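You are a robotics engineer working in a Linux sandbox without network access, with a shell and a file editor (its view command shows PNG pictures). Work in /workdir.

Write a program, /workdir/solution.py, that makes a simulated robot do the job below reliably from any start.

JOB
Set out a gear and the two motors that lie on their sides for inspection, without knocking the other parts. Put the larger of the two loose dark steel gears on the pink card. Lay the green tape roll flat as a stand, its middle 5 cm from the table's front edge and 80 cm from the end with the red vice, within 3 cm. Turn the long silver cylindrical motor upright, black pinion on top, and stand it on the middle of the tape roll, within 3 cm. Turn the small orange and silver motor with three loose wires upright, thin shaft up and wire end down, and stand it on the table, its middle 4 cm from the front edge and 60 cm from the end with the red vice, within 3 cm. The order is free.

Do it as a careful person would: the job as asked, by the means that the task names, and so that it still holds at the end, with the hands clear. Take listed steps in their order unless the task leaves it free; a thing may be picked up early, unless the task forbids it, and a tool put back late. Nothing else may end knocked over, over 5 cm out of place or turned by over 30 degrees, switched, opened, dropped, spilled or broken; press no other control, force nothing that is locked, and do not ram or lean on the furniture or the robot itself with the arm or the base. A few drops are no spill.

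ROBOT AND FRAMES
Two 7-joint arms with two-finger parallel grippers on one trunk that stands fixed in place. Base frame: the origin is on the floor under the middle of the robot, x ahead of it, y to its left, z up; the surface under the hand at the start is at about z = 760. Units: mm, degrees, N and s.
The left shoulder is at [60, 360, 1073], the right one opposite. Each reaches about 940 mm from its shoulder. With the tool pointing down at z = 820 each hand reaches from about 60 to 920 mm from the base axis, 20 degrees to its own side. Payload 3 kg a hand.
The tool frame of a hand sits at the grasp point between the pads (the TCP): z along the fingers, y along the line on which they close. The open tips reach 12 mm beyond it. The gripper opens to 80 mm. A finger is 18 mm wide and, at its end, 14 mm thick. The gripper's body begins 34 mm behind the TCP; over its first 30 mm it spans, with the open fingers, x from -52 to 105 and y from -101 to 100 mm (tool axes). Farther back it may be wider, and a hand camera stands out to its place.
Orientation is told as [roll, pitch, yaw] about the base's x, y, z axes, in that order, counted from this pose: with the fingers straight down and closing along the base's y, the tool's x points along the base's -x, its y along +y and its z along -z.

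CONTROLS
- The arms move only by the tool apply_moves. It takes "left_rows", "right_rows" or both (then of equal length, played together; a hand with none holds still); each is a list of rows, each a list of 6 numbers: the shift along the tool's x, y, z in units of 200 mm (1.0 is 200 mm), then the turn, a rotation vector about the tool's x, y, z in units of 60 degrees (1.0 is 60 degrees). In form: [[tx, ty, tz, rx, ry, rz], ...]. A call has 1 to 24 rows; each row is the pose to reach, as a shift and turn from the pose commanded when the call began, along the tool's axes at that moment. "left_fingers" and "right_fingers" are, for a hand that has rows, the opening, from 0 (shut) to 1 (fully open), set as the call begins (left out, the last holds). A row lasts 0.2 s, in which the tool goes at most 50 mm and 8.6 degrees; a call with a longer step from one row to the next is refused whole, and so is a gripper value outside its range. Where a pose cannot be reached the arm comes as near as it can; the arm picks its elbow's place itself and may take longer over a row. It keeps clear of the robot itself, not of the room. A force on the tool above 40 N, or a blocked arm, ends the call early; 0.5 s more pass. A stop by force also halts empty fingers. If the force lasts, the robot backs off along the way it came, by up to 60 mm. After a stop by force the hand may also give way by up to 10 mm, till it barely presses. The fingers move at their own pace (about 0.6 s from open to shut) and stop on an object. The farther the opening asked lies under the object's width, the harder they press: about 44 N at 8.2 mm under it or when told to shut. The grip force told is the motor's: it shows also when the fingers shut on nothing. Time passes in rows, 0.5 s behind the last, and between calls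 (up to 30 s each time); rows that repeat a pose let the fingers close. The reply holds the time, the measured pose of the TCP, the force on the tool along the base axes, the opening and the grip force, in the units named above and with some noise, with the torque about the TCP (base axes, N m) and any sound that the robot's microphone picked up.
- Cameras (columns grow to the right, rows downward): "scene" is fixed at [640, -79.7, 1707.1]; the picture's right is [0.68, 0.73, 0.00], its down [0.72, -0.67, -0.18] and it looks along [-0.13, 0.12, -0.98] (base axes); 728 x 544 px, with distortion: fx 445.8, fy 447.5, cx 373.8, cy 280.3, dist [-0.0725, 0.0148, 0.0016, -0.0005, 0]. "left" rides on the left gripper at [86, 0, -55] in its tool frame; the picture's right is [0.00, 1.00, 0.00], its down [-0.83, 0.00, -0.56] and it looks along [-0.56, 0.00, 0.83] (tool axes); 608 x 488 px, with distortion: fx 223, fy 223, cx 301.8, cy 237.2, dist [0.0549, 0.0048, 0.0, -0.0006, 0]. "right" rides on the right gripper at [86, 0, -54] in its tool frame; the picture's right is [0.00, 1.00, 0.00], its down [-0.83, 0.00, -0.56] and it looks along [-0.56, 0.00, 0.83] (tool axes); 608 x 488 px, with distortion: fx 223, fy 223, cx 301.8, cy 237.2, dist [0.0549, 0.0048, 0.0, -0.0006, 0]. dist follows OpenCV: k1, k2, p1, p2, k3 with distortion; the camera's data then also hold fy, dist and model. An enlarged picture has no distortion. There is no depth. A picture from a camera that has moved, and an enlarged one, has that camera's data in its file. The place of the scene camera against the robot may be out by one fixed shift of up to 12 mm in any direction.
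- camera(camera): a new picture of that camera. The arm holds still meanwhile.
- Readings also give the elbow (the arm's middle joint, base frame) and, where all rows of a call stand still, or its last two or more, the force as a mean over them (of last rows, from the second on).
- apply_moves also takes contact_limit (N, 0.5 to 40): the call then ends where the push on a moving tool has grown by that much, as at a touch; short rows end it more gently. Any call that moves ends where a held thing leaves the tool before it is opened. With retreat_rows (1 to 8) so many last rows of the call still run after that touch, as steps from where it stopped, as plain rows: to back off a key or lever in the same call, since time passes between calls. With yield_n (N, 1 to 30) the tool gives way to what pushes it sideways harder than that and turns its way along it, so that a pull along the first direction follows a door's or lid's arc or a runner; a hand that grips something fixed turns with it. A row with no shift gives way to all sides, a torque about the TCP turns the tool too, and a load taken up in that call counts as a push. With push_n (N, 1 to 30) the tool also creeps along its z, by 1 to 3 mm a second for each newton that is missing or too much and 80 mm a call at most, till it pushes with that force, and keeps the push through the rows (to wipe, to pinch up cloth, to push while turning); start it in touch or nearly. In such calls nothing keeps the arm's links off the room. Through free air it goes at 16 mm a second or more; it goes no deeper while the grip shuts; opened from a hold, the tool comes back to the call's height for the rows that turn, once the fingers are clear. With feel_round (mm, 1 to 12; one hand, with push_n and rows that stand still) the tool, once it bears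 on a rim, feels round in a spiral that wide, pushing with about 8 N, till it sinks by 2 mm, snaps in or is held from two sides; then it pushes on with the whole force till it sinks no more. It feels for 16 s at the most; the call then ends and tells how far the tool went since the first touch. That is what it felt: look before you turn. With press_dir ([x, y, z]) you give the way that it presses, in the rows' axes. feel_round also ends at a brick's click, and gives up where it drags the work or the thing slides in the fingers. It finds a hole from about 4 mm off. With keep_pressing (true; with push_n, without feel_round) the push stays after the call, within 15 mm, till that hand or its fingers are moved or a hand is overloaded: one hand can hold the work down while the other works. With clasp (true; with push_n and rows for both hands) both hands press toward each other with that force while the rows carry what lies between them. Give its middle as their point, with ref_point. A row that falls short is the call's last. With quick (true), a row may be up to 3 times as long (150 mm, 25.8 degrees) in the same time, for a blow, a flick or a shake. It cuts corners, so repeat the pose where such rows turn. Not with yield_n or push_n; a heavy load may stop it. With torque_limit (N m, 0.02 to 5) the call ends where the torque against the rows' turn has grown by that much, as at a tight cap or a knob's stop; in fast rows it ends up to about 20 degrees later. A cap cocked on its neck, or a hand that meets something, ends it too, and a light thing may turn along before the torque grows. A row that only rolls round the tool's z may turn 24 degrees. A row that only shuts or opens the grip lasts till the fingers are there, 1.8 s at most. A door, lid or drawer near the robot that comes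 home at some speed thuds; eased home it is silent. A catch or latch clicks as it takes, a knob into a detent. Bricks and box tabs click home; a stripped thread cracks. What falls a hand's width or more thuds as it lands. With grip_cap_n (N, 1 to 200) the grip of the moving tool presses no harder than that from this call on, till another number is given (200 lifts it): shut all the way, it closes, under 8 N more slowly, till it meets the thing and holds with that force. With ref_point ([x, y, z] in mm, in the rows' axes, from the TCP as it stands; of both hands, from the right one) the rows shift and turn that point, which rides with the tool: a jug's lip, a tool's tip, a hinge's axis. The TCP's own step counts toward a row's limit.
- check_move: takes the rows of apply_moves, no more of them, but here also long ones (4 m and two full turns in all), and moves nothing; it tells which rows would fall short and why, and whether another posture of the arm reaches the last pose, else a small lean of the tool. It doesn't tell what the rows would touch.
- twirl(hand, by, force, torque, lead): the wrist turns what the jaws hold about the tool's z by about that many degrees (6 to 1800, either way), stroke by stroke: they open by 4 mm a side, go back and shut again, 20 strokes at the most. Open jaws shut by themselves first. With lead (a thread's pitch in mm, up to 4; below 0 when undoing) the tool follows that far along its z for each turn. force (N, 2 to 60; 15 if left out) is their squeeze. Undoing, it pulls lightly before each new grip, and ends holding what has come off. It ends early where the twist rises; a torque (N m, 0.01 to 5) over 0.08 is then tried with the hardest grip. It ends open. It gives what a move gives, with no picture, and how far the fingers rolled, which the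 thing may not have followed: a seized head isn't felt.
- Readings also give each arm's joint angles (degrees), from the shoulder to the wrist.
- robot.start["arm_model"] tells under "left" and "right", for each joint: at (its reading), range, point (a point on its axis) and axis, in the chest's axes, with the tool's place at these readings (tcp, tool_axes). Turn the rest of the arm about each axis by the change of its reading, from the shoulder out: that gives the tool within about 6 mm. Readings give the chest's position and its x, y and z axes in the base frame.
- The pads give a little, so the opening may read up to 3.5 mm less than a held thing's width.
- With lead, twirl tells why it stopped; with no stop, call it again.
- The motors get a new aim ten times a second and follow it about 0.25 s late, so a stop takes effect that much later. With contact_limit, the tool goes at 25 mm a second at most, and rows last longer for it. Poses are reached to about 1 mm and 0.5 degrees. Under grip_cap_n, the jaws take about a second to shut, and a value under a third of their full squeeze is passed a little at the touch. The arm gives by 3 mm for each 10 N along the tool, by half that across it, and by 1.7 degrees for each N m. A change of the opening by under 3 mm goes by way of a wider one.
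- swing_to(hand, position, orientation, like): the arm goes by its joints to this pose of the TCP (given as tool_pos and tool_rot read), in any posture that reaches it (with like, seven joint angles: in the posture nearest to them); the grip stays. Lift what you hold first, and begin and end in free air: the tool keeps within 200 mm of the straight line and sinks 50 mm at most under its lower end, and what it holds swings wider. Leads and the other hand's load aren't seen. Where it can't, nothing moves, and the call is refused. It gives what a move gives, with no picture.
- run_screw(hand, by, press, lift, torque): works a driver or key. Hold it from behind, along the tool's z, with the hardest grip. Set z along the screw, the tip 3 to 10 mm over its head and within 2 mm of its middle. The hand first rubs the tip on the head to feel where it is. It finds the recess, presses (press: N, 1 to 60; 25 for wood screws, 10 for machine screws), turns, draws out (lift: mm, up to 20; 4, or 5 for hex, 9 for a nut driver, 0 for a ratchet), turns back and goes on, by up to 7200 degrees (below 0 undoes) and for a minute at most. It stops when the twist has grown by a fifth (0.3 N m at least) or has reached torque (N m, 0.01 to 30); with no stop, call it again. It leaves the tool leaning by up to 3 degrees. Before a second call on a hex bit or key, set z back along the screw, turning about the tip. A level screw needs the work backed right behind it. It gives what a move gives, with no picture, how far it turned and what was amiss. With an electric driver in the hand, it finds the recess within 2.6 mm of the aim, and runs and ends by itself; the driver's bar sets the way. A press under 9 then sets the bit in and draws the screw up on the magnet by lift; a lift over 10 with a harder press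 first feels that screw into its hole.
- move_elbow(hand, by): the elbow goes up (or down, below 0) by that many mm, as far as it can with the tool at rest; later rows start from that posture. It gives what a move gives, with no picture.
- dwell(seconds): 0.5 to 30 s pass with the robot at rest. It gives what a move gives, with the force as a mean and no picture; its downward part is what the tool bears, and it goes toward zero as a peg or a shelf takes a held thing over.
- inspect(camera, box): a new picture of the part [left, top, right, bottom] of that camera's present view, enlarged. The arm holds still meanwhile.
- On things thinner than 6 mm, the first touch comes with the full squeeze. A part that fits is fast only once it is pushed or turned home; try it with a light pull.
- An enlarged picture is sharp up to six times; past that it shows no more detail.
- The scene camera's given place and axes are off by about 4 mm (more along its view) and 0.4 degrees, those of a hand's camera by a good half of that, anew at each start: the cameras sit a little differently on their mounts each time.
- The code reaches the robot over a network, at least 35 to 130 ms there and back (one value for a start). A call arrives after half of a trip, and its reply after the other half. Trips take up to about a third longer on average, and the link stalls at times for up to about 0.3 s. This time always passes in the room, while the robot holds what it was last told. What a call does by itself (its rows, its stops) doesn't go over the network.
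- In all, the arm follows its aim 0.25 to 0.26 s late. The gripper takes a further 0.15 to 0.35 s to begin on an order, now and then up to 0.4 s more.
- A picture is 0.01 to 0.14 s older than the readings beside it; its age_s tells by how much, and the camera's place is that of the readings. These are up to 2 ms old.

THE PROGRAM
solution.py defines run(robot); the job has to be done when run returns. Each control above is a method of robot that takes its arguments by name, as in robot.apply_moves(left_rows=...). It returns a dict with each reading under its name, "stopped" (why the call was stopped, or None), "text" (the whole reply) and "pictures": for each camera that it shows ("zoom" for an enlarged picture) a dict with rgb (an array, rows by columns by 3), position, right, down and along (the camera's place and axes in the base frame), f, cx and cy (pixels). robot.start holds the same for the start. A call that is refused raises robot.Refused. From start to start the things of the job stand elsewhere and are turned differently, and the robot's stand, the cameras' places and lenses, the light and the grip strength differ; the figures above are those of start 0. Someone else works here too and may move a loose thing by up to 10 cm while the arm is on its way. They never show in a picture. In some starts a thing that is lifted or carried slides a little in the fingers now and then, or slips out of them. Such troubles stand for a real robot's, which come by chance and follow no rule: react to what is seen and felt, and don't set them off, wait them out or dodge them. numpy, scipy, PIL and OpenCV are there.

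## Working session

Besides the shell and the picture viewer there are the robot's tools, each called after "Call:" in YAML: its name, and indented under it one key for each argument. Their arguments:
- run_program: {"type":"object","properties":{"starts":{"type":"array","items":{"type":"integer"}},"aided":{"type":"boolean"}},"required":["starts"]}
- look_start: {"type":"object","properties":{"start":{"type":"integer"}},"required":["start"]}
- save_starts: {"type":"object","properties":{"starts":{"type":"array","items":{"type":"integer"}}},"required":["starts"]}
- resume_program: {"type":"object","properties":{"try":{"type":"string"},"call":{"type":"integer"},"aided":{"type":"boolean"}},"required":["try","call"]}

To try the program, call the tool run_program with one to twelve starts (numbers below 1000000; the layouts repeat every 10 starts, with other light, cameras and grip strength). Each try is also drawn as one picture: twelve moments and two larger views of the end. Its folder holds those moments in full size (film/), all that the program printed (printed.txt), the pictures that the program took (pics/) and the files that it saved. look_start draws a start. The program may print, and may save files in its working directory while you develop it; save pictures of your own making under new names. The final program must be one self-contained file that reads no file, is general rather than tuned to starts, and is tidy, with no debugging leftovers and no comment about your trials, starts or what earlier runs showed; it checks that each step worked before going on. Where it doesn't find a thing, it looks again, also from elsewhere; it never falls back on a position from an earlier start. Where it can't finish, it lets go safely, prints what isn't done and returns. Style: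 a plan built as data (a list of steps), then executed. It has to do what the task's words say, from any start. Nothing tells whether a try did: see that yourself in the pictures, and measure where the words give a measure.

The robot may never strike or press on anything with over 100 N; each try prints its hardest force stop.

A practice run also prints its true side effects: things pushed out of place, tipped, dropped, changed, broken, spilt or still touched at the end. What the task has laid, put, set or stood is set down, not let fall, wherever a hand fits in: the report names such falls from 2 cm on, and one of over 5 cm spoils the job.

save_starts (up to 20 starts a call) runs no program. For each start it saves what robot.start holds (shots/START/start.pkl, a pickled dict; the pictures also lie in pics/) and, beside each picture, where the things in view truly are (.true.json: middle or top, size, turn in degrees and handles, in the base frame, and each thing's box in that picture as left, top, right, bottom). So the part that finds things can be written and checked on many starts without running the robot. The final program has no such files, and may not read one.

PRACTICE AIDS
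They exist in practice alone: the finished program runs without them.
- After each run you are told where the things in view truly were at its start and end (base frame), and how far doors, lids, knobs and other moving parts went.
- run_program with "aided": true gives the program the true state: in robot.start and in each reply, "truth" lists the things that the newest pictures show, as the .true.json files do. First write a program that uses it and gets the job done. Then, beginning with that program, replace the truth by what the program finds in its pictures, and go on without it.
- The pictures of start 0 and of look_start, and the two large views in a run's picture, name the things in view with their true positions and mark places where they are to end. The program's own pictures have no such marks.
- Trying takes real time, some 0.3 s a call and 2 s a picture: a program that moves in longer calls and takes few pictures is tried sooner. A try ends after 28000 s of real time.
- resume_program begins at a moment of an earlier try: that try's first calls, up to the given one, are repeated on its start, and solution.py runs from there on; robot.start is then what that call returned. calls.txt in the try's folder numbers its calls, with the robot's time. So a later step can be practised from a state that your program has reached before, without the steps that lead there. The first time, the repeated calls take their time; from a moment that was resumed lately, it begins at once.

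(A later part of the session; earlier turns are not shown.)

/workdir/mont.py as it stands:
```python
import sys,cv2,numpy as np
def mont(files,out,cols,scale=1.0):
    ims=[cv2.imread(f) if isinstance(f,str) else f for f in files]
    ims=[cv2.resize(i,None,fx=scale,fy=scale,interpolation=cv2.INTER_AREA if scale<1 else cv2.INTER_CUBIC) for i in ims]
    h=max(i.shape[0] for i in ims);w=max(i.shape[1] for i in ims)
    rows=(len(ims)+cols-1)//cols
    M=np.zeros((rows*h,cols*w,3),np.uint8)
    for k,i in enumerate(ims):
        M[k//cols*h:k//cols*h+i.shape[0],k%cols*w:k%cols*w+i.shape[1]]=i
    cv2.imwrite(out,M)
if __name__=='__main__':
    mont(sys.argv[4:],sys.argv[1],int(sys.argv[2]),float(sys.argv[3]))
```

View /workdir/v/a.png

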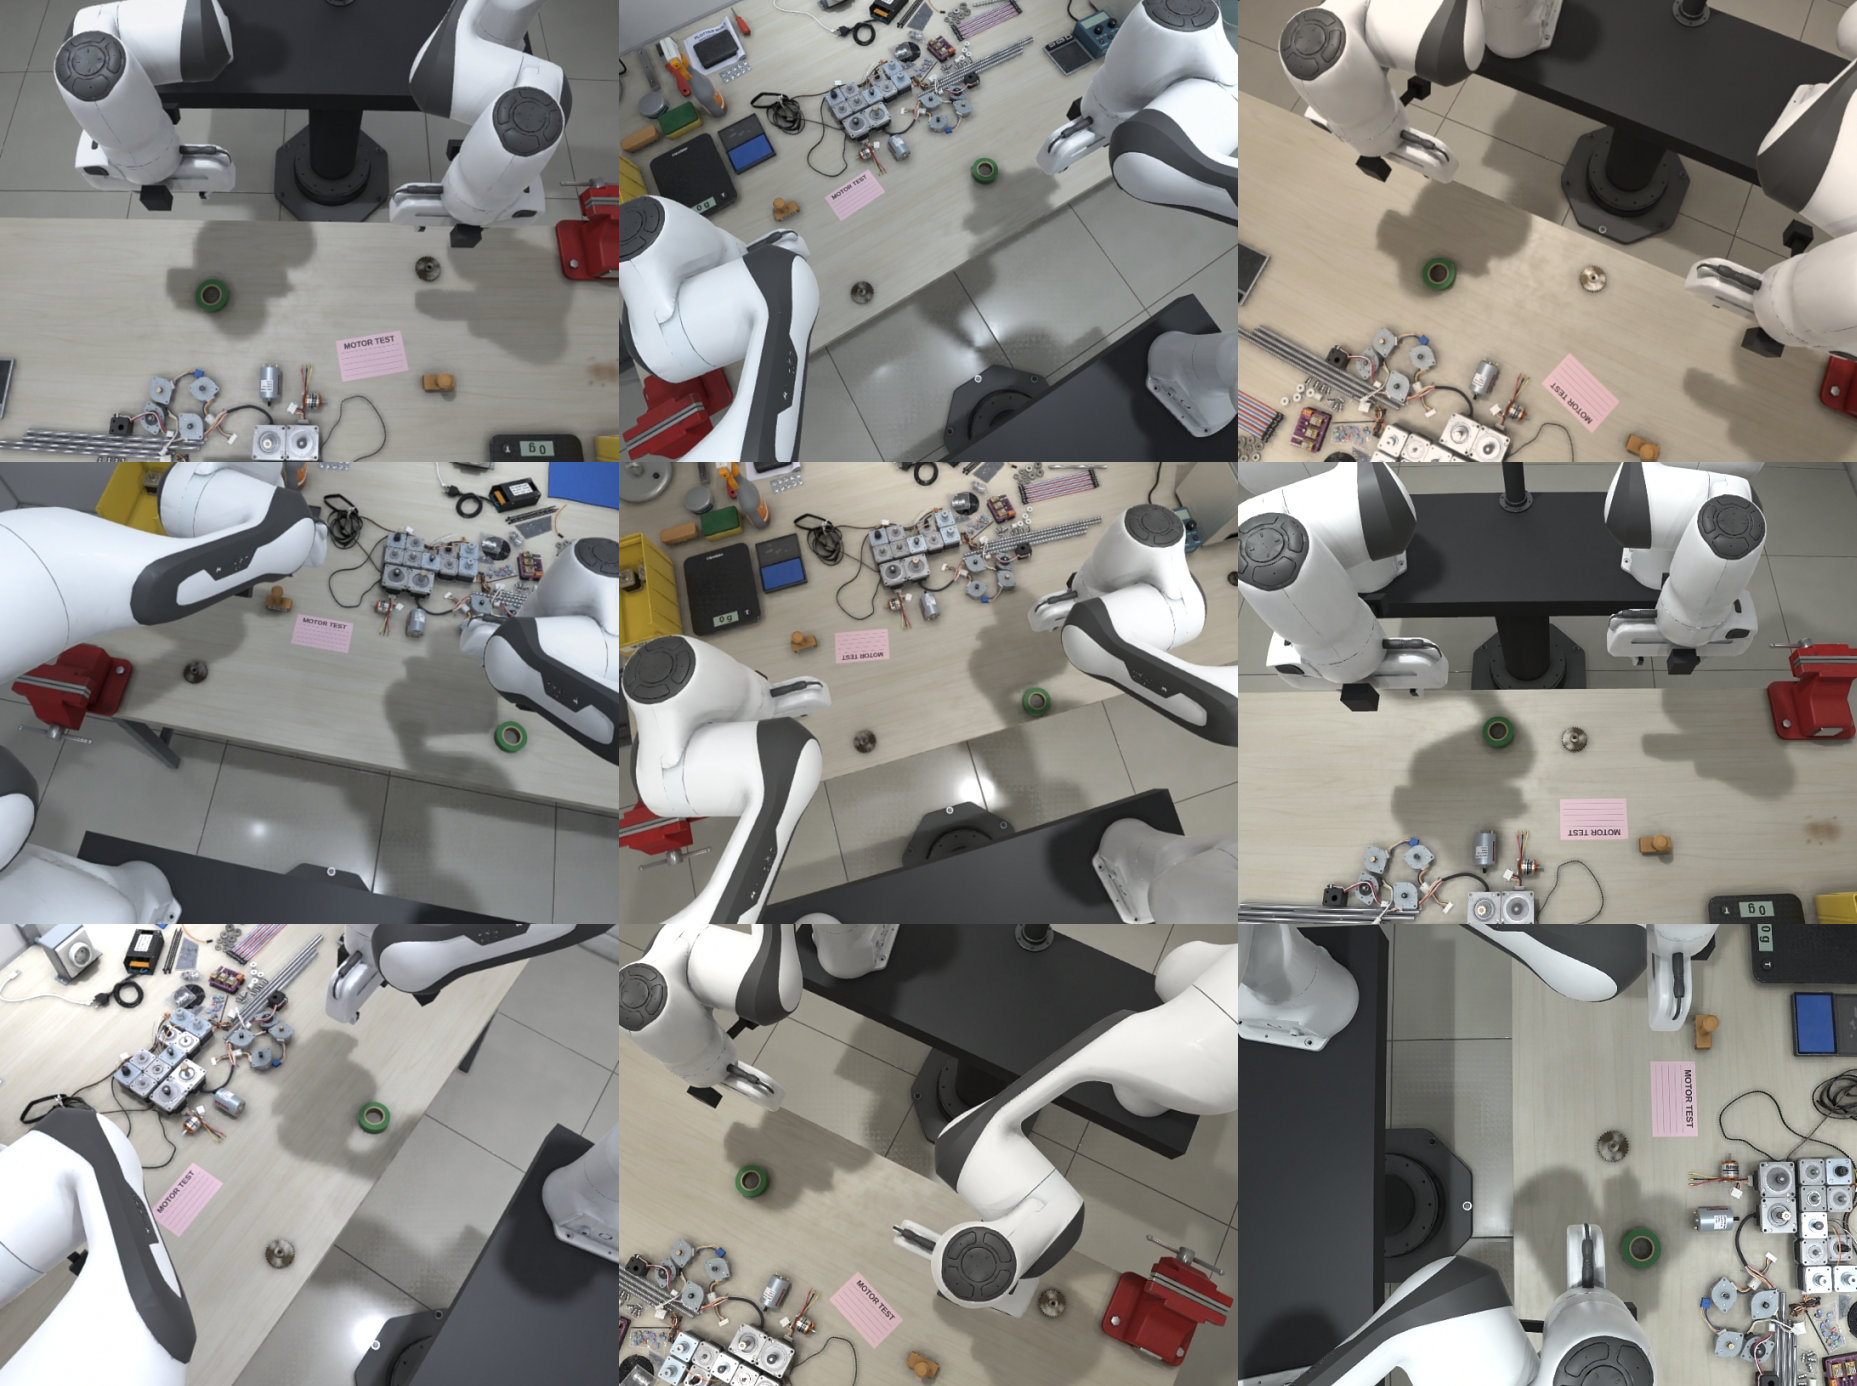

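```bash
cd /workdir; cat > base0.py <<'E'
import numpy as np, cv2, pickle
from scipy.spatial.transform import Rotation as Rot
R0=np.diag([-1.,1,-1])
def rpy(r,p,y): return Rot.from_euler('xyz',[r,p,y],degrees=True).as_matrix()@R0
class B:
    def __init__(s,robot): s.r=robot; s.st=robot.start; s.n=0
    def pose(s,h): return np.array(s.st[h+'_tool_pos']),rpy(*s.st[h+'_tool_rot'])
    def rows(s,h,p,R,step=40,ang=8):
        p0,Ra=s.pose(h); d=Ra.T@(np.array(p)-p0); w=Rot.from_matrix(Ra.T@R).as_rotvec(degrees=True)
        n=int(max(1,np.ceil(np.linalg.norm(d)/step),np.ceil(np.linalg.norm(w)/ang)))
        return [list(np.r_[d/200,w/60]*(i+1)/n) for i in range(n)]
    def move(s,h,p,R,step=40,ang=8,**k):
        rows=s.rows(h,p,R,step,ang)
        s.st=s.r.apply_moves(**{h+'_rows':rows[:24]},**k)
        if len(rows)>24 and not s.st['stopped']: return s.move(h,p,R,step,ang,**k)
        print('move',h,np.round(p),'->',s.st[h+'_tool_pos'],s.st[h+'_tool_rot'],s.st[h+'_joint angles'],s.st['stopped'],s.st[h+'_finger_gap'],s.st[h+'_ft_force'],s.st['time_s'],list(s.st.get('pictures',{})))
    def keep(s,pic,name):
        pickle.dump(pic,open(name+'.pkl','wb')); cv2.imwrite(name+'.png',pic['rgb'][...,::-1])
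    def cam(s,c,name):
        o=s.r.camera(camera=c); pic=o['pictures'][c]; s.keep(pic,name); return pic
    def zoom(s,c,pic,P,half,name):
        u,v=proj(pic,P); o=s.r.inspect(camera=c,box=[int(u-half),int(v-half),int(u+half),int(v+half)])
        z=o['pictures']['zoom']; print(name,u,v,half,{a:(b if a!='rgb' else b.shape) for a,b in z.items()}); s.keep(z,name); return o
def proj(pic,P):
    d=np.array(P)-pic['position']; x=d@pic['right']/(d@pic['along']); y=d@pic['down']/(d@pic['along'])
    k=pic.get('dist',[0,0]); r=x*x+y*y; g=1+k[0]*r+k[1]*r*r
    return pic['f']*x*g+pic['cx'],pic['f']*y*g+pic['cy']
E
cat base0.py > solution.py; cat >> solution.py <<'E'
def run(robot):
    b=B(robot)
    sc=robot.start['pictures']['scene']
    o=b.zoom('scene',sc,[745,0,775],55,'z_scene'); print(o['text'], list(o))
    b.move('left',[500,420,1050],rpy(0,0,0))
    b.move('right',[700,0,900],rpy(0,0,0)); print(b.st['text'])
    p=b.cam('right','c1'); o=b.zoom('right',p,[745,0,775],90,'z1'); print(o['text']); print(o.get('truth'))
    b.zoom('right',p,[745,32,775],50,'z1b')
    b.move('right',[700,0,900],rpy(0,30,0))
    p=b.cam('right','c2'); b.zoom('right',p,[745,0,775],90,'z2')
    b.zoom('right',p,[745,32,775],50,'z2b')
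    b.move('right',[660,10,820],rpy(0,0,0))
    p=b.cam('right','c3'); b.zoom('right',p,[745,0,775],90,'z3')
    print(robot.check_move(right_rows=b.rows('right',[900,0,780],rpy(0,0,0),200,60)))
    b.move('right',[800,-200,1000],rpy(0,0,0))
    p=b.cam('right','c4'); b.zoom('right',p,[950,-250,775],130,'z4')
    o=robot.camera(camera='right'); print(o['truth'])
    b.move('right',[350,-500,1050],rpy(0,0,0))
    b.move('left',[350,600,1050],rpy(0,0,0))
    p=b.cam('left','c5')
    b.cam('scene','s2')
    print(robot.dwell(seconds=1)['text'])
E
```

```text
(no output)
```

Call:
run_program:
  starts: [9]
  aided: true

```text
start 9: the program ran to its end; ended at 17 s after 23 calls; force stops 0; side effects: none; picture: runs/002_start9/film.png
truly, at the start (base frame, mm): large spur gear middle [565.0, 91.0, 768.0], turned 41.0 degrees; index card middle [670.0, 170.0, 760.0], turned -90.0 degrees; insulating tape middle [607.0, -75.0, 769.0], turned -69.0 degrees; table front strip top [530.0, -150.0, 760.0], turned -90.0 degrees; brushed motor middle [724.0, -31.0, 779.0], turned 91.0 degrees; brushless motor middle [755.0, 32.0, 775.0], turned 177.0 degrees; rubber stamp middle [720.0, 280.0, 794.0], turned -90.0 degrees; hollow-ended pulley middle [738.0, -151.0, 790.0], turned to 0.0 degrees (shut 0.0, open 360.0); five-way motor plug middle [712.0, -166.0, 764.0], turned -13.0 degrees; motor lead middle [717.0, -194.0, 766.0]; parts scale tare button middle [834.0, 395.0, 779.0], slid to -0.0 (shut 0.0, open 2.0); ferrite-lead round stepper motor middle [740.0, -151.0, 770.0], turned -91.0 degrees; pinion middle [743.0, -229.0, 790.0], turned to -0.0 degrees (shut 0.0, open 360.0); brass-pinion round stepper motor middle [742.0, -228.0, 771.0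], turned -146.0 degrees; pinion middle [760.0, -30.0, 779.0], turned to -0.0 degrees (shut 0.0, open 360.0); phase wire middle [717.0, 30.0, 767.0]
truly, at the end (base frame, mm): large spur gear middle [565.0, 91.0, 768.0], turned 41.0 degrees; index card middle [670.0, 170.0, 760.0], turned -90.0 degrees; insulating tape middle [607.0, -75.0, 769.0], turned -69.0 degrees; table front strip top [530.0, -150.0, 760.0], turned -90.0 degrees; brushed motor middle [724.0, -31.0, 779.0], turned 91.0 degrees; brushless motor middle [755.0, 32.0, 775.0], turned 177.0 degrees; vice jaw middle [400.0, 640.0, 830.0], slid to 0.0 (shut 0.0, open 80.0); vice screw bar middle [325.0, 640.0, 806.0], turned to 0.0 degrees (shut 0.0, open 200.0)
truly, parts that move: hollow-ended pulley turns from 0 (shut) to 360 (open) degrees: 0 at the start, 0 to 0 on the way, 0 at the end; parts scale tare button slides from 0 (shut) to 2 (open) mm: -0 at the start, -0 to -0 on the way, -0 at the end; pinion turns from 0 (shut) to 360 (open) degrees: -0 at the start, -0 to -0 on the way, -0 at the end; pinion turns from 0 (shut) to 360 (open) degrees: -0 at the start, -0 to -0 on the way, -0 at the end; pinion turns from 0 (shut) to 360 (open) degrees: -0 at the start, -0 to -0 on the way, -0 at the end; motor bell turns from 0 (shut) to 360 (open) degrees: 0.1 at the start, 0.1 to 0.1 on the way, 0.1 at the end; brass gear turns from 0 (shut) to 360 (open) degrees: 0 at the start, 0 to 0 on the way, 0 at the end; large flanged pulley turns from 0 (shut) to 360 (open) degrees: 0 at the start, 0 to 0 on the way, 0 at the end
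now': 0.0, 'shut_open': [0.0, 360.0]}, {'name': 'pinion', 'centre': [743.0, -229.0, 790.0], 'moves': 'turns', 'axis': [0.0, 0.0, 1.0], 'pivot': [743.0, -229.0, 783.0], 'now': -0.0, 'shut_open': [0.0, 360.0]}, {'name': 'pinion', 'centre': [792.0, -241.0, 784.0], 'moves': 'turns', 'axis': [0.0, 0.0, 1.0], 'pivot': [792.0, -241.0, 777.0], 'now': -0.0, 'shut_open': [0.0, 360.0]}, {'name': 'end-stop lead', 'centre': [797.0, -237.0, 782.0], 'corners': [[818.0, -202.0, 769.0], [818.0, -202.0, 769.0], [798.0, -279.0, 780.0], [798.0, -279.0, 780.0]], 'top_z': 791.0}, {'name': 'motor lead', 'centre': [813.0, -201.0, 779.0], 'corners': [[849.0, -210.0, 803.0], [849.0, -210.0, 803.0], [791.0, -201.0, 764.0], [779.0, -217.0, 769.0]], 'top_z': 803.0}, {'name': 'hollow-ended pulley', 'centre': [738.0, -151.0, 790.0], 'moves': 'turns', 'axis': [0.0, 0.0, 1.0], 'pivot': [738.0, -151.0, 781.0], 'now': 0.0, 'shut_open': [0.0, 360.0]}, {'name': 'motor lead', 'centre': [841.0, -202.0, 776.0], 'corners': [[868.0, -207.0, 777.0], [825.0, -181.0, 775.0], [825.0, -181.0, 775.0], [847.0, -212.0, 776.0]], 'top_z': 777.0}, {'name': 'black-pinion round stepper motor', 'centre': [805.0, -170.0, 770.0], 'size': [60.0, 47.0, 21.0], 'yaw': -133.0, 'tilt': 0, 'foot_top_z': [760.0, 781.0]}, {'name': 'black-faced round stepper motor', 'centre': [791.0, -238.0, 768.0], 'size': [59.0, 50.0, 17.0], 'yaw': -160.0, 'tilt': 0, 'foot_top_z': [760.0, 777.0]}]
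move right [ 350 -500 1050] -> [349.5, -500.9, 1050.1] [0.1, -0.2, 0.0] [-12.5, -41.7, -13.1, 158.9, -9.6, 62.3, -17.8] None 80.1 [0.9, 0.0, -0.3] 13.7 []
move left [ 350  600 1050] -> [348.3, 602.2, 1049.0] [-0.2, -0.2, -0.1] [-16.0, -31.4, -23.1, 150.6, -13.5, 59.3, -29.2] None 80.1 [0.4, 0.7, 0.1] 15.5 []
time_s: 17.3
left_tool_pos: [348.6, 602.0, 1049.0]
left_tool_rot: [0.0, 0.0, 0.0]
left_ft_force: [0.7, 0.0, 0.3]
left_mean force: [0.16, 0.01, 0.03]
left_moment: [0.0, -0.02, 0.02]
left_finger_gap: 80.1
left_grip_force: 0.0
left_joint angles: [-16.0, -31.3, -22.9, 150.6, -13.6, 59.4, -28.9]
left_elbow: [-44.0, 362.3, 1381.8]
right_tool_pos: [349.7, -500.4, 1050.4]
right_tool_rot: [0.0, 0.0, -0.1]
right_ft_force: [0.0, -0.1, 0.2]
right_mean force: [0.01, 0.29, 0.05]
right_moment: [0.0, 0.0, 0.02]
right_finger_gap: 80.1
right_grip_force: 0.1
right_joint angles: [-12.5, -41.6, -12.9, 158.8, -9.7, 62.5, -17.6]
right_elbow: [-90.5, -345.3, 1364.6]
chest position: [0.1, 0.1, 1072.9]
chest axes: [[1.0, 0.0, 0.0], [0.0, 1.0, 0.0], [0.0, 0.0, 1.0]]
```

```bash
cd /workdir; ls -R runs/002_start9 | head -80; cut -c1-700 runs/002_start9/printed.txt | head -80; cat runs/002_start9/calls.txt | cut -c1-200
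```

```text
runs/002_start9:
c1.pkl
c1.png
c2.pkl
c2.png
c3.pkl
c3.png
c4.pkl
c4.png
c5.pkl
c5.png
calls.txt
film
film.png
pics
printed.txt
s2.pkl
s2.png
solution.py
z1.pkl
z1.png
z1b.pkl
z1b.png
z2.pkl
z2.png
z2b.pkl
z2b.png
z3.pkl
z3.png
z4.pkl
z4.png
z_scene.pkl
z_scene.png

runs/002_start9/film:
00_0s.png
01_0s.png
02_6s.png
03_6s.png
04_6s.png
05_14s.png
06_14s.png
07_16s.png
08_16s.png
09_16s.png
10_17s.png
11_17s.png

runs/002_start9/pics:
000_left.json
000_left.png
000_right.json
000_right.png
000_scene.json
000_scene.png
001_zoom.json
001_zoom.png
004_right.json
004_right.png
005_zoom.json
005_zoom.png
006_zoom.json
006_zoom.png
009_right.json
009_right.png
010_zoom.json
010_zoom.png
011_zoom.json
011_zoom.png
013_right.json
013_right.png
014_zoom.json
014_zoom.png
017_right.json
017_right.png
018_zoom.json
018_zoom.png
019_right.json
019_right.png
023_left.json
z_scene 566.5828390693737 322.843337010804 55 {'position': array([ 4.758e+02, -3.000e-01,  1.696e+03]), 'right': array([ 0.9999, -0.0144,  0.    ]), 'down': array([-0.0143, -0.9975, -0.069 ]), 'along': array([ 0.001 ,  0.069 , -0.9976]), 'f': 3244.6, 'cx': -585.7, 'cy': 66.2, 'age_s': 0.093, 'rgb': (543, 728, 3)}
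4.90 times; it has an f, cx and cy of its own ['stopped', 'text', '4.90 times; it has an f, cx and cy of its own', 'truth', 'pictures']
move left [ 500  420 1050] -> [500.5, 420.5, 1050.5] [-0.1, -0.1, -0.1] [-1.5, -16.4, -6.2, 139.7, -1.9, 56.6, -6.4] None 80.1 [-0.2, -0.4, -0.7] 1.7 []
move right [700   0 900] -> [699.7, -1.0, 901.3] [-0.1, 0.1, 0.0] [25.8, 43.8, 4.7, 78.7, -3.9, 57.8, 31.3] None 80.1 [0.0, 0.3, 1.1] 3.7 []
time_s: 3.7
left_tool_pos: [500.8, 420.1, 1051.0]
left_tool_rot: [0.0, 0.0, 0.0]
left_ft_force: [-0.3, -0.2, 0.7]
left_moment: [-0.01, 0.01, 0.03]
left_finger_gap: 80.1
left_grip_force: 0.1
left_joint angles: [-1.5, -16.3, -6.0, 139.5, -2.1, 56.7, -6.2]
left_elbow: [48.6, 366.7, 1400.3]
right_tool_pos: [699.7, -1.0, 901.3]
right_tool_rot: [-0.1, 0.1, 0.0]
right_ft_force: [0.0, 0.3, 1.1]
right_moment: [-0.02, -0.05, -0.01]
right_finger_gap: 80.1
right_grip_force: 0.0
right_joint angles: [25.8, 43.8, 4.7, 78.7, -3.9, 57.8, 31.3]
right_elbow: [307.4, -230.9, 1241.6]
right joints allow a turn about the tool's z of: [100.0, -260.0]
chest position: [-0.2, 0.1, 1072.9]
chest axes: [[1.0, 0.0, 0.0003], [0.0, 1.0, 0.0], [-0.0003, 0.0, 1.0]]
z1 301.3040417676039 244.7216887966986 90 {'position': array([6.133e+02, 1.000e-01, 9.551e+02]), 'right': array([6.e-04, 1.e+00, 9.e-04]), 'down': array([ 0.8275, -0.001 ,  0.5614]), 'along': array([ 5.614e-01,  4.000e-04, -8.275e-01]), 'f': 608.2, 'cx': 305.8, 'cy': 225.1, 'age_s': 0.095, 'rgb': (486, 608, 3)}
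2.73 times; it has an f, cx and cy of its own
[{'name': 'large spur gear', 'centre': [565.0, 91.0, 768.0], 'size': [52.0, 52.0, 16.0], 'yaw': 41.0, 'tilt': 0, 'foot_top_z': [760.0, 776.0]}, {'name': 'index card', 'centre': [670.0, 170.0, 760.0], 'size': [127.0, 76.0, 0.0], 'yaw': -90.0, 'tilt': 0, 'foot_top_z': [760.0, 760.0]}, {'name': 'insulating tape', 'centre': [607.0, -75.0, 769.0], 'size': [62.0, 62.0, 19.0], 'yaw': -69.0, 'tilt': 0, 'foot_top_z': [760.0, 779.0]}, {'name': 'brushed motor', 'centre': [724.0, -31.0, 779.0], 'size': [37.0, 37.0, 61.0], 'yaw': 91.0, 'tilt': 90, 'foot_top_z': [760.0, 797.0]}, {'name': 'brushless motor', 'centre': [755.0, 32.0, 775.0], 'size': [30.0, 30.0, 8.0], 'yaw': 177.0, 'tilt': 92, 'foot_top_z': [
z1b 333.2804563055085 244.7006981163908 50 {'position': array([613.2,   0. , 955.4]), 'right': array([7.0e-04, 1.0e+00, 1.4e-03]), 'down': array([ 0.8268, -0.0014,  0.5625]), 'along': array([ 5.625e-01,  7.000e-04, -8.268e-01]), 'f': 1088.3, 'cx': 153.1, 'cy': 210.1, 'age_s': 0.071, 'rgb': (486, 608, 3)}
move right [700   0 900] -> [699.0, -0.3, 898.5] [0.2, 21.8, 0.0] [23.9, 69.9, 8.3, 30.2, 2.5, 99.3, 28.1] None 80.1 [-0.6, -0.5, -0.3] 5.5 []
z2 300.03032160891604 296.140280920246 90 {'position': array([6.387e+02, 7.000e-01, 9.817e+02]), 'right': array([0.0013, 1.    , 0.0052]), 'down': array([ 0.9765, -0.0025,  0.2158]), 'along': array([ 0.2158,  0.0048, -0.9765]), 'f': 614.6, 'cx': 308.6, 'cy': 85.8, 'age_s': 0.084, 'rgb': (486, 608, 3)}
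z2b 331.88379139576887 296.0764727209345 50 {'position': array([6.385e+02, 7.000e-01, 9.818e+02]), 'right': array([0.0014, 1.    , 0.0049]), 'down': array([ 0.9765, -0.0025,  0.2159]), 'along': array([ 0.2159,  0.0046, -0.9764]), 'f': 1099.4, 'cx': 161.1, 'cy': -43.1, 'age_s': 0.093, 'rgb': (486, 608, 3)}
move right [660  10 820] -> [659.6, 9.1, 822.1] [-0.2, -0.2, 0.2] [26.9, 45.5, 5.8, 88.7, -6.0, 46.0, 34.9] None 80.1 [-0.2, 0.2, -0.4] 7.5 []
z3 288.91305007075243 342.3149548001856 90 {'position': array([573.1,   9.9, 876.5]), 'right': array([-0.0036,  1.    , -0.0016]), 'down': array([0.8248, 0.0038, 0.5654]), 'along': array([ 5.654e-01,  8.000e-04, -8.248e-01]), 'f': 629.0, 'cx': 341.6, 'cy': -41.3, 'age_s': 0.079, 'rgb': (486, 608, 3)}
{'stopped': None, 'text': 'right hand would fall short: row 2 (row 2: the arm is stretched; short by 123.0 mm and 0.0 degrees; no clear posture reaches the last pose from here)', 'right hand would fall short': 'row 2 (row 2: the arm is stretched; short by 123.0 mm and 0.0 degrees; no clear posture reaches the last pose from here)', 'truth': [{'name': 'large spur gear', 'centre': [565.0, 91.0, 768.0], 'size': [52.0, 52.0, 16.0], 'yaw': 41.0, 'tilt': 0, 'foot_top_z': [760.0, 776.0]}, {'name': 'index card', 'centre': [670.0, 170.0, 760.0], 'size': [127.0, 76.0, 0.0], 'yaw': -90.0, 'tilt': 0, 'foot_top_z': [760.0, 760.0]}, {'name': 'insulating tape', 'centre': [607.0, -75.0, 769.0], 'size': [62.
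move right [ 800 -200 1000] -> [799.9, -197.9, 995.8] [0.1, 0.3, -0.1] [10.0, 44.3, 3.7, 63.5, -2.5, 72.6, 13.5] None 80.1 [-0.5, 0.7, -0.1] 10.0 []
z4 269.0023681844424 263.3629439430879 130 {'position': array([ 713.9, -197.2, 1050.7]), 'right': array([0.003 , 1.    , 0.0013]), 'down': array([ 0.83  , -0.0033,  0.5577]), 'along': array([ 5.577e-01, -6.000e-04, -8.300e-01]), 'f': 426.2, 'cx': 362.9, 'cy': 196.5, 'age_s': 0.069, 'rgb': (486, 608, 3)}
[{'name': 'large spur gear', 'centre': [565.0, 91.0, 768.0], 'size': [52.0, 52.0, 16.0], 'yaw': 41.0, 'tilt': 0, 'foot_top_z': [760.0, 776.0]}, {'name': 'index card', 'centre': [670.0, 170.0, 760.0], 'size': [127.0, 76.0, 0.0], 'yaw': -90.0, 'tilt': 0, 'foot_top_z': [760.0, 760.0]}, {'name': 'insulating tape', 'centre': [607.0, -75.0, 769.0], 'size': [62.0, 62.0, 19.0], 'yaw': -69.0, 'tilt': 0, 'foot_top_z': [760.0, 779.0]}, {'name': 'brushed motor', 'centre': [724.0, -31.0, 779.0], 'size': [37.0, 37.0, 61.0], 'yaw': 91.0, 'tilt': 90, 'foot_top_z': [760.0, 797.0]}, {'name': 'brushless motor', 'centre': [755.0, 32.0, 775.0], 'size': [30.0, 30.0, 8.0], 'yaw': 177.0, 'tilt': 92, 'foot_top_z': [
move right [ 350 -500 1050] -> [349.5, -500.9, 1050.1] [0.1, -0.2, 0.0] [-12.5, -41.7, -13.1, 158.9, -9.6, 62.3, -17.8] None 80.1 [0.9, 0.0, -0.3] 13.7 []
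move left [ 350  600 1050] -> [348.3, 602.2, 1049.0] [-0.2, -0.2, -0.1] [-16.0, -31.4, -23.1, 150.6, -13.5, 59.3, -29.2] None 80.1 [0.4, 0.7, 0.1] 15.5 []
time_s: 17.3
left_tool_pos: [348.6, 602.0, 1049.0]
left_tool_rot: [0.0, 0.0, 0.0]
left_ft_force: [0.7, 0.0, 0.3]
left_mean force: [0.16, 0.01, 0.03]
left_moment: [0.0, -0.02, 0.02]
left_finger_gap: 80.1
left_grip_force: 0.0
left_joint angles: [-16.0, -31.3, -22.9, 150.6, -13.6, 59.4, -28.9]
left_elbow: [-44.0, 362.3, 1381.8]
right_tool_pos: [349.7, -500.4, 1050.4]
right_tool_rot: [0.0, 0.0, -0.1]
right_ft_force: [0.0, -0.1, 0.2]
right_mean force: [0.01, 0.29, 0.05]
right_moment: [0.0, 0.0, 0.02]
right_finger_gap: 80.1
right_grip_force: 0.1
right_joint angles: [-12.5, -41.6, -12.9, 158.8, -9.7, 62.5, -17.6]
right_elbow: [-90.5, -345.3, 1364.6]
chest position: [0.1, 0.1, 1072.9]
chest axes: [[1.0, 0.0, 0.0], [0.0, 1.0, 0.0], [0.0, 0.0, 1.0]]
1 0.1 s inspect
2 1.7 s apply_moves
3 3.7 s apply_moves
4 3.8 s camera
5 3.9 s inspect
6 4.0 s inspect
7 5.5 s apply_moves
8 5.6 s camera
9 5.7 s inspect
10 5.8 s inspect
11 7.5 s apply_moves
12 7.6 s camera
13 7.7 s inspect
14 7.8 s check_move
15 10.0 s apply_moves
16 10.1 s camera
17 10.2 s inspect
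18 10.3 s camera
19 13.7 s apply_moves
20 15.5 s apply_moves
21 15.6 s camera
22 15.7 s camera
23 17.3 s dwell
```

```bash
cd /workdir; r=runs/002_start9; python3 mont.py v/a.png 3 1 $r/{z_scene,z1,z1b,z2b,z3,z4}.png;  python3 mont.py v/b.png 2 1 $r/{c1,c3,c5,s2}.png
```

```text
(no output)
```

View /workdir/v/a.png

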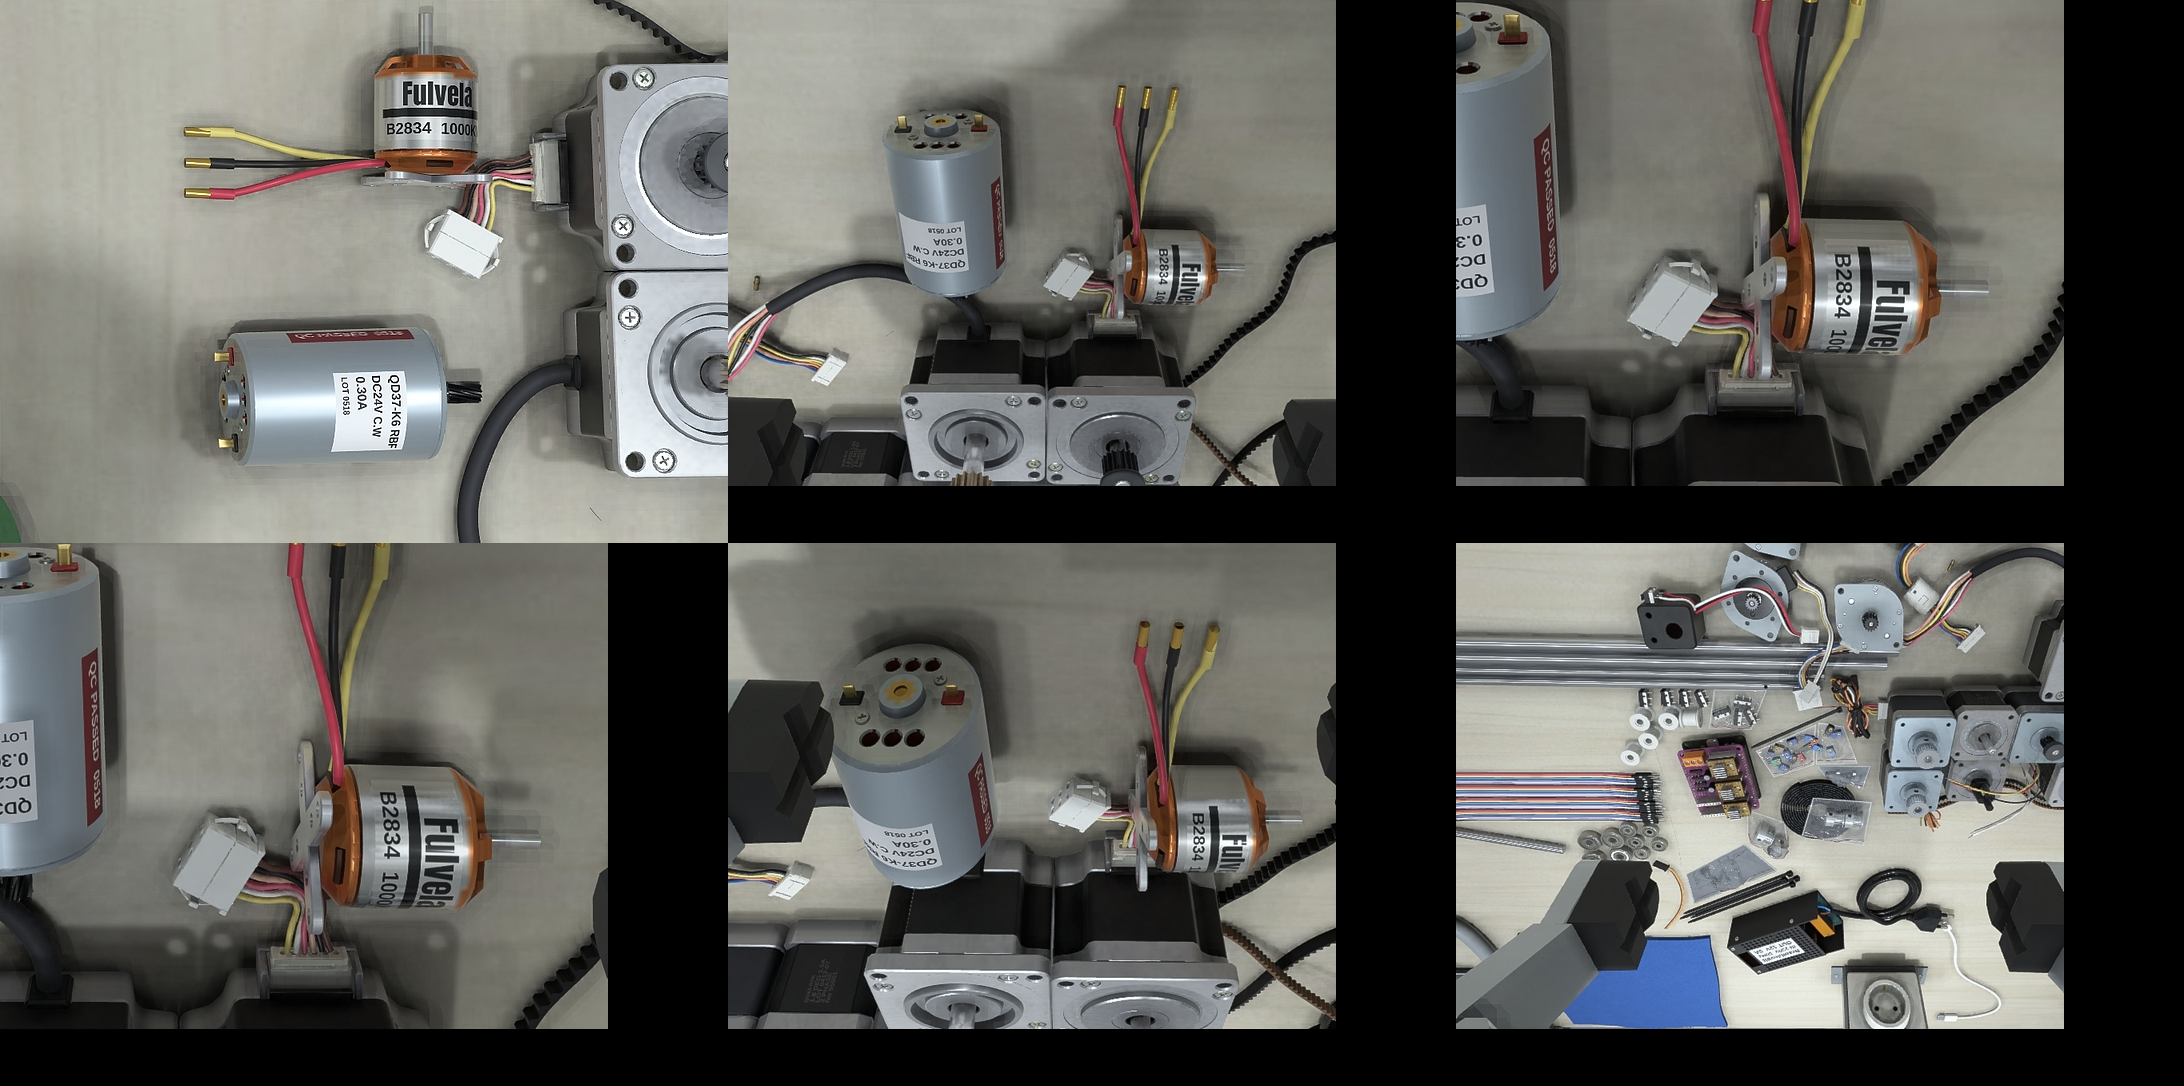

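View /workdir/v/b.png

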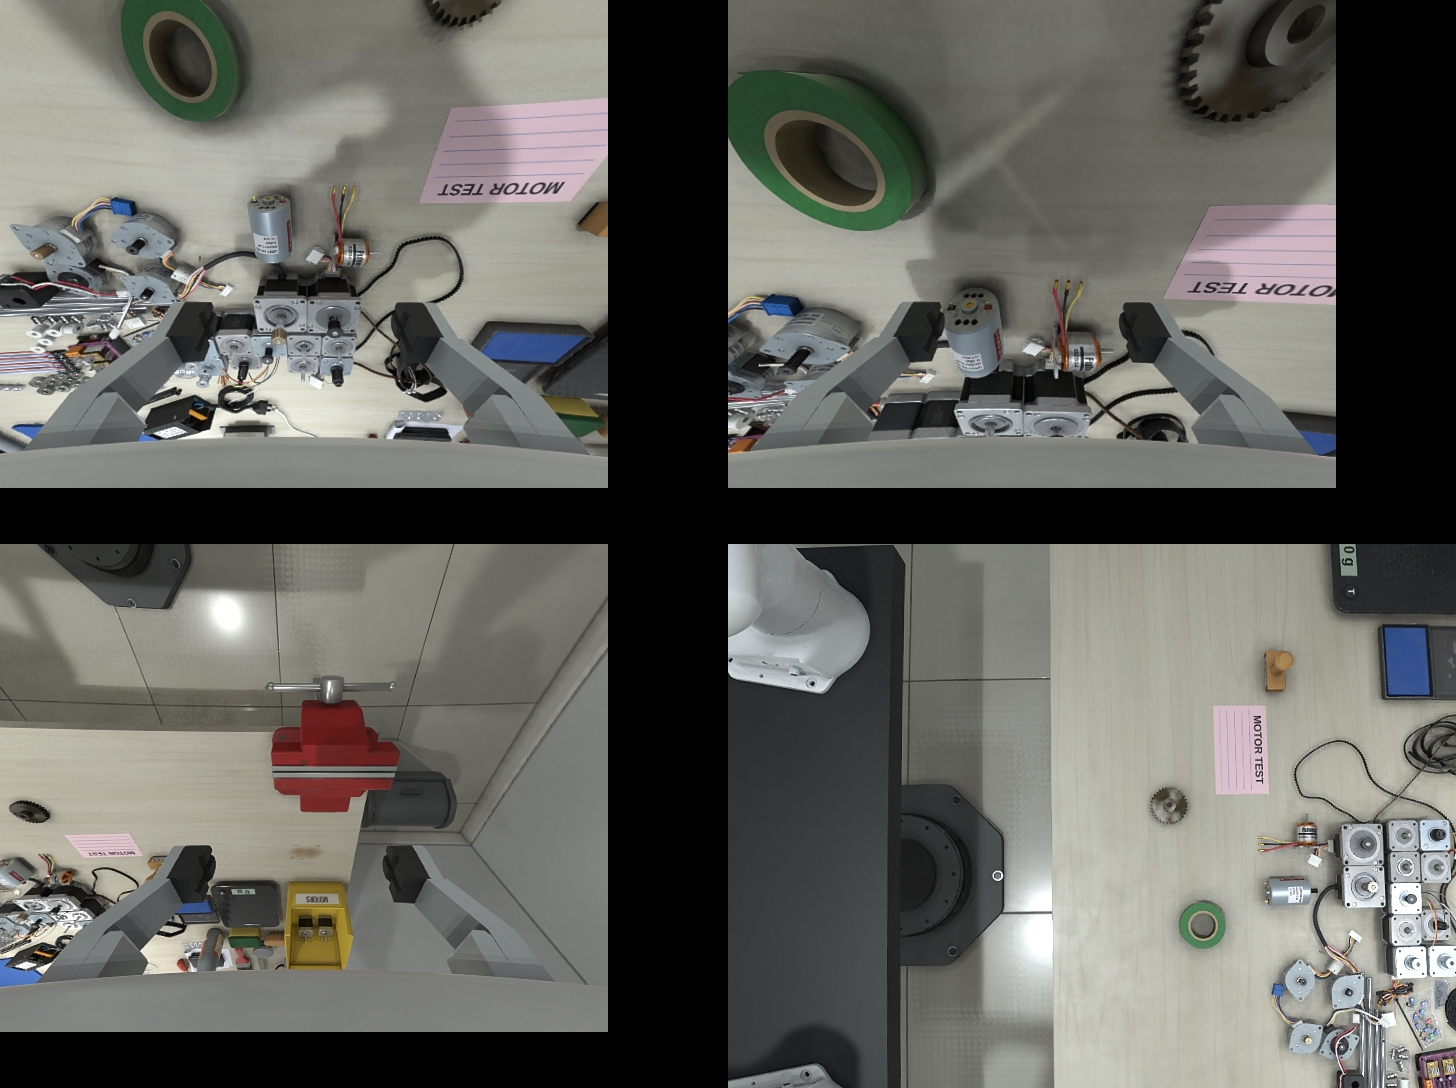

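View /workdir/runs/002_start9/film.png

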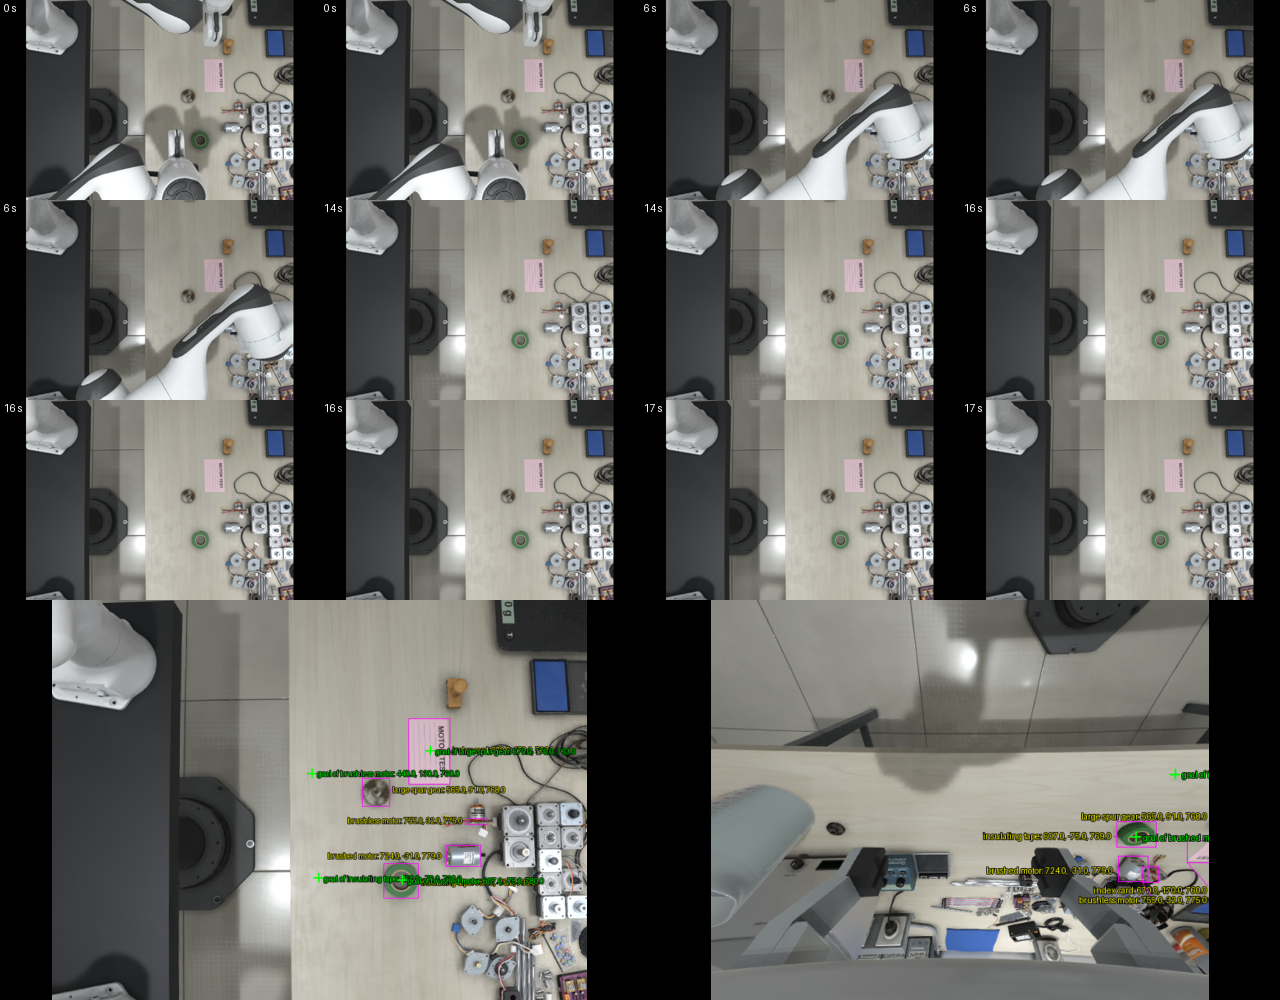

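```bash
cd /workdir; cat base0.py > solution.py; cat >> solution.py <<'E'
def run(robot):
    b=B(robot); seen={}
    def note(o):
        for t in o.get('truth',[]): seen[(t['name'],tuple(t.get('centre',t.get('top'))))]=t
    b.move('left',[500,420,1050],rpy(0,0,0))
    b.move('right',[700,0,900],rpy(0,0,0))
    p=b.cam('right','c1')
    for P in ([820,20,810],[820,-40,810],[770,20,770],[760,100,762],[750,5,770],[720,30,765]):
        note(b.zoom('right',p,P,40,'t'))
    b.move('right',[740,30,890],rpy(0,0,0)); note(robot.camera(camera='right'))
    p=b.cam('right','c1b');b.zoom('right',p,[785,20,790],75,'z_top')
    b.move('right',[720,90,880],rpy(0,0,-90)); note(robot.camera(camera='right'))
    p=b.cam('right','c2'); b.zoom('right',p,[785,20,790],75,'z_side')
    b.move('right',[500,-150,1000],rpy(0,0,0))
    b.move('left',[720,130,860],rpy(0,-30,-80)); note(robot.camera(camera='left'))
    p=b.cam('left','c2b'); b.zoom('left',p,[785,20,790],70,'z_side2')
    b.move('left',[500,150,1000],rpy(0,-56,-90))
    b.move('left',[500,150,1050],rpy(0,-56,-90))
    p=b.cam('left','c3'); b.zoom('left',p,[500,-150,1060],90,'g_side')
    b.move('right',[500,-150,1000],rpy(0,0,90),right_fingers=0.45)
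    p=b.cam('left','c4'); b.zoom('left',p,[500,-150,1060],90,'g_front')
    b.zoom('left',p,[500,-150,1020],30,'g_front2')
    for t in seen.values(): print('T',t)
E
```

```text
(no output)
```

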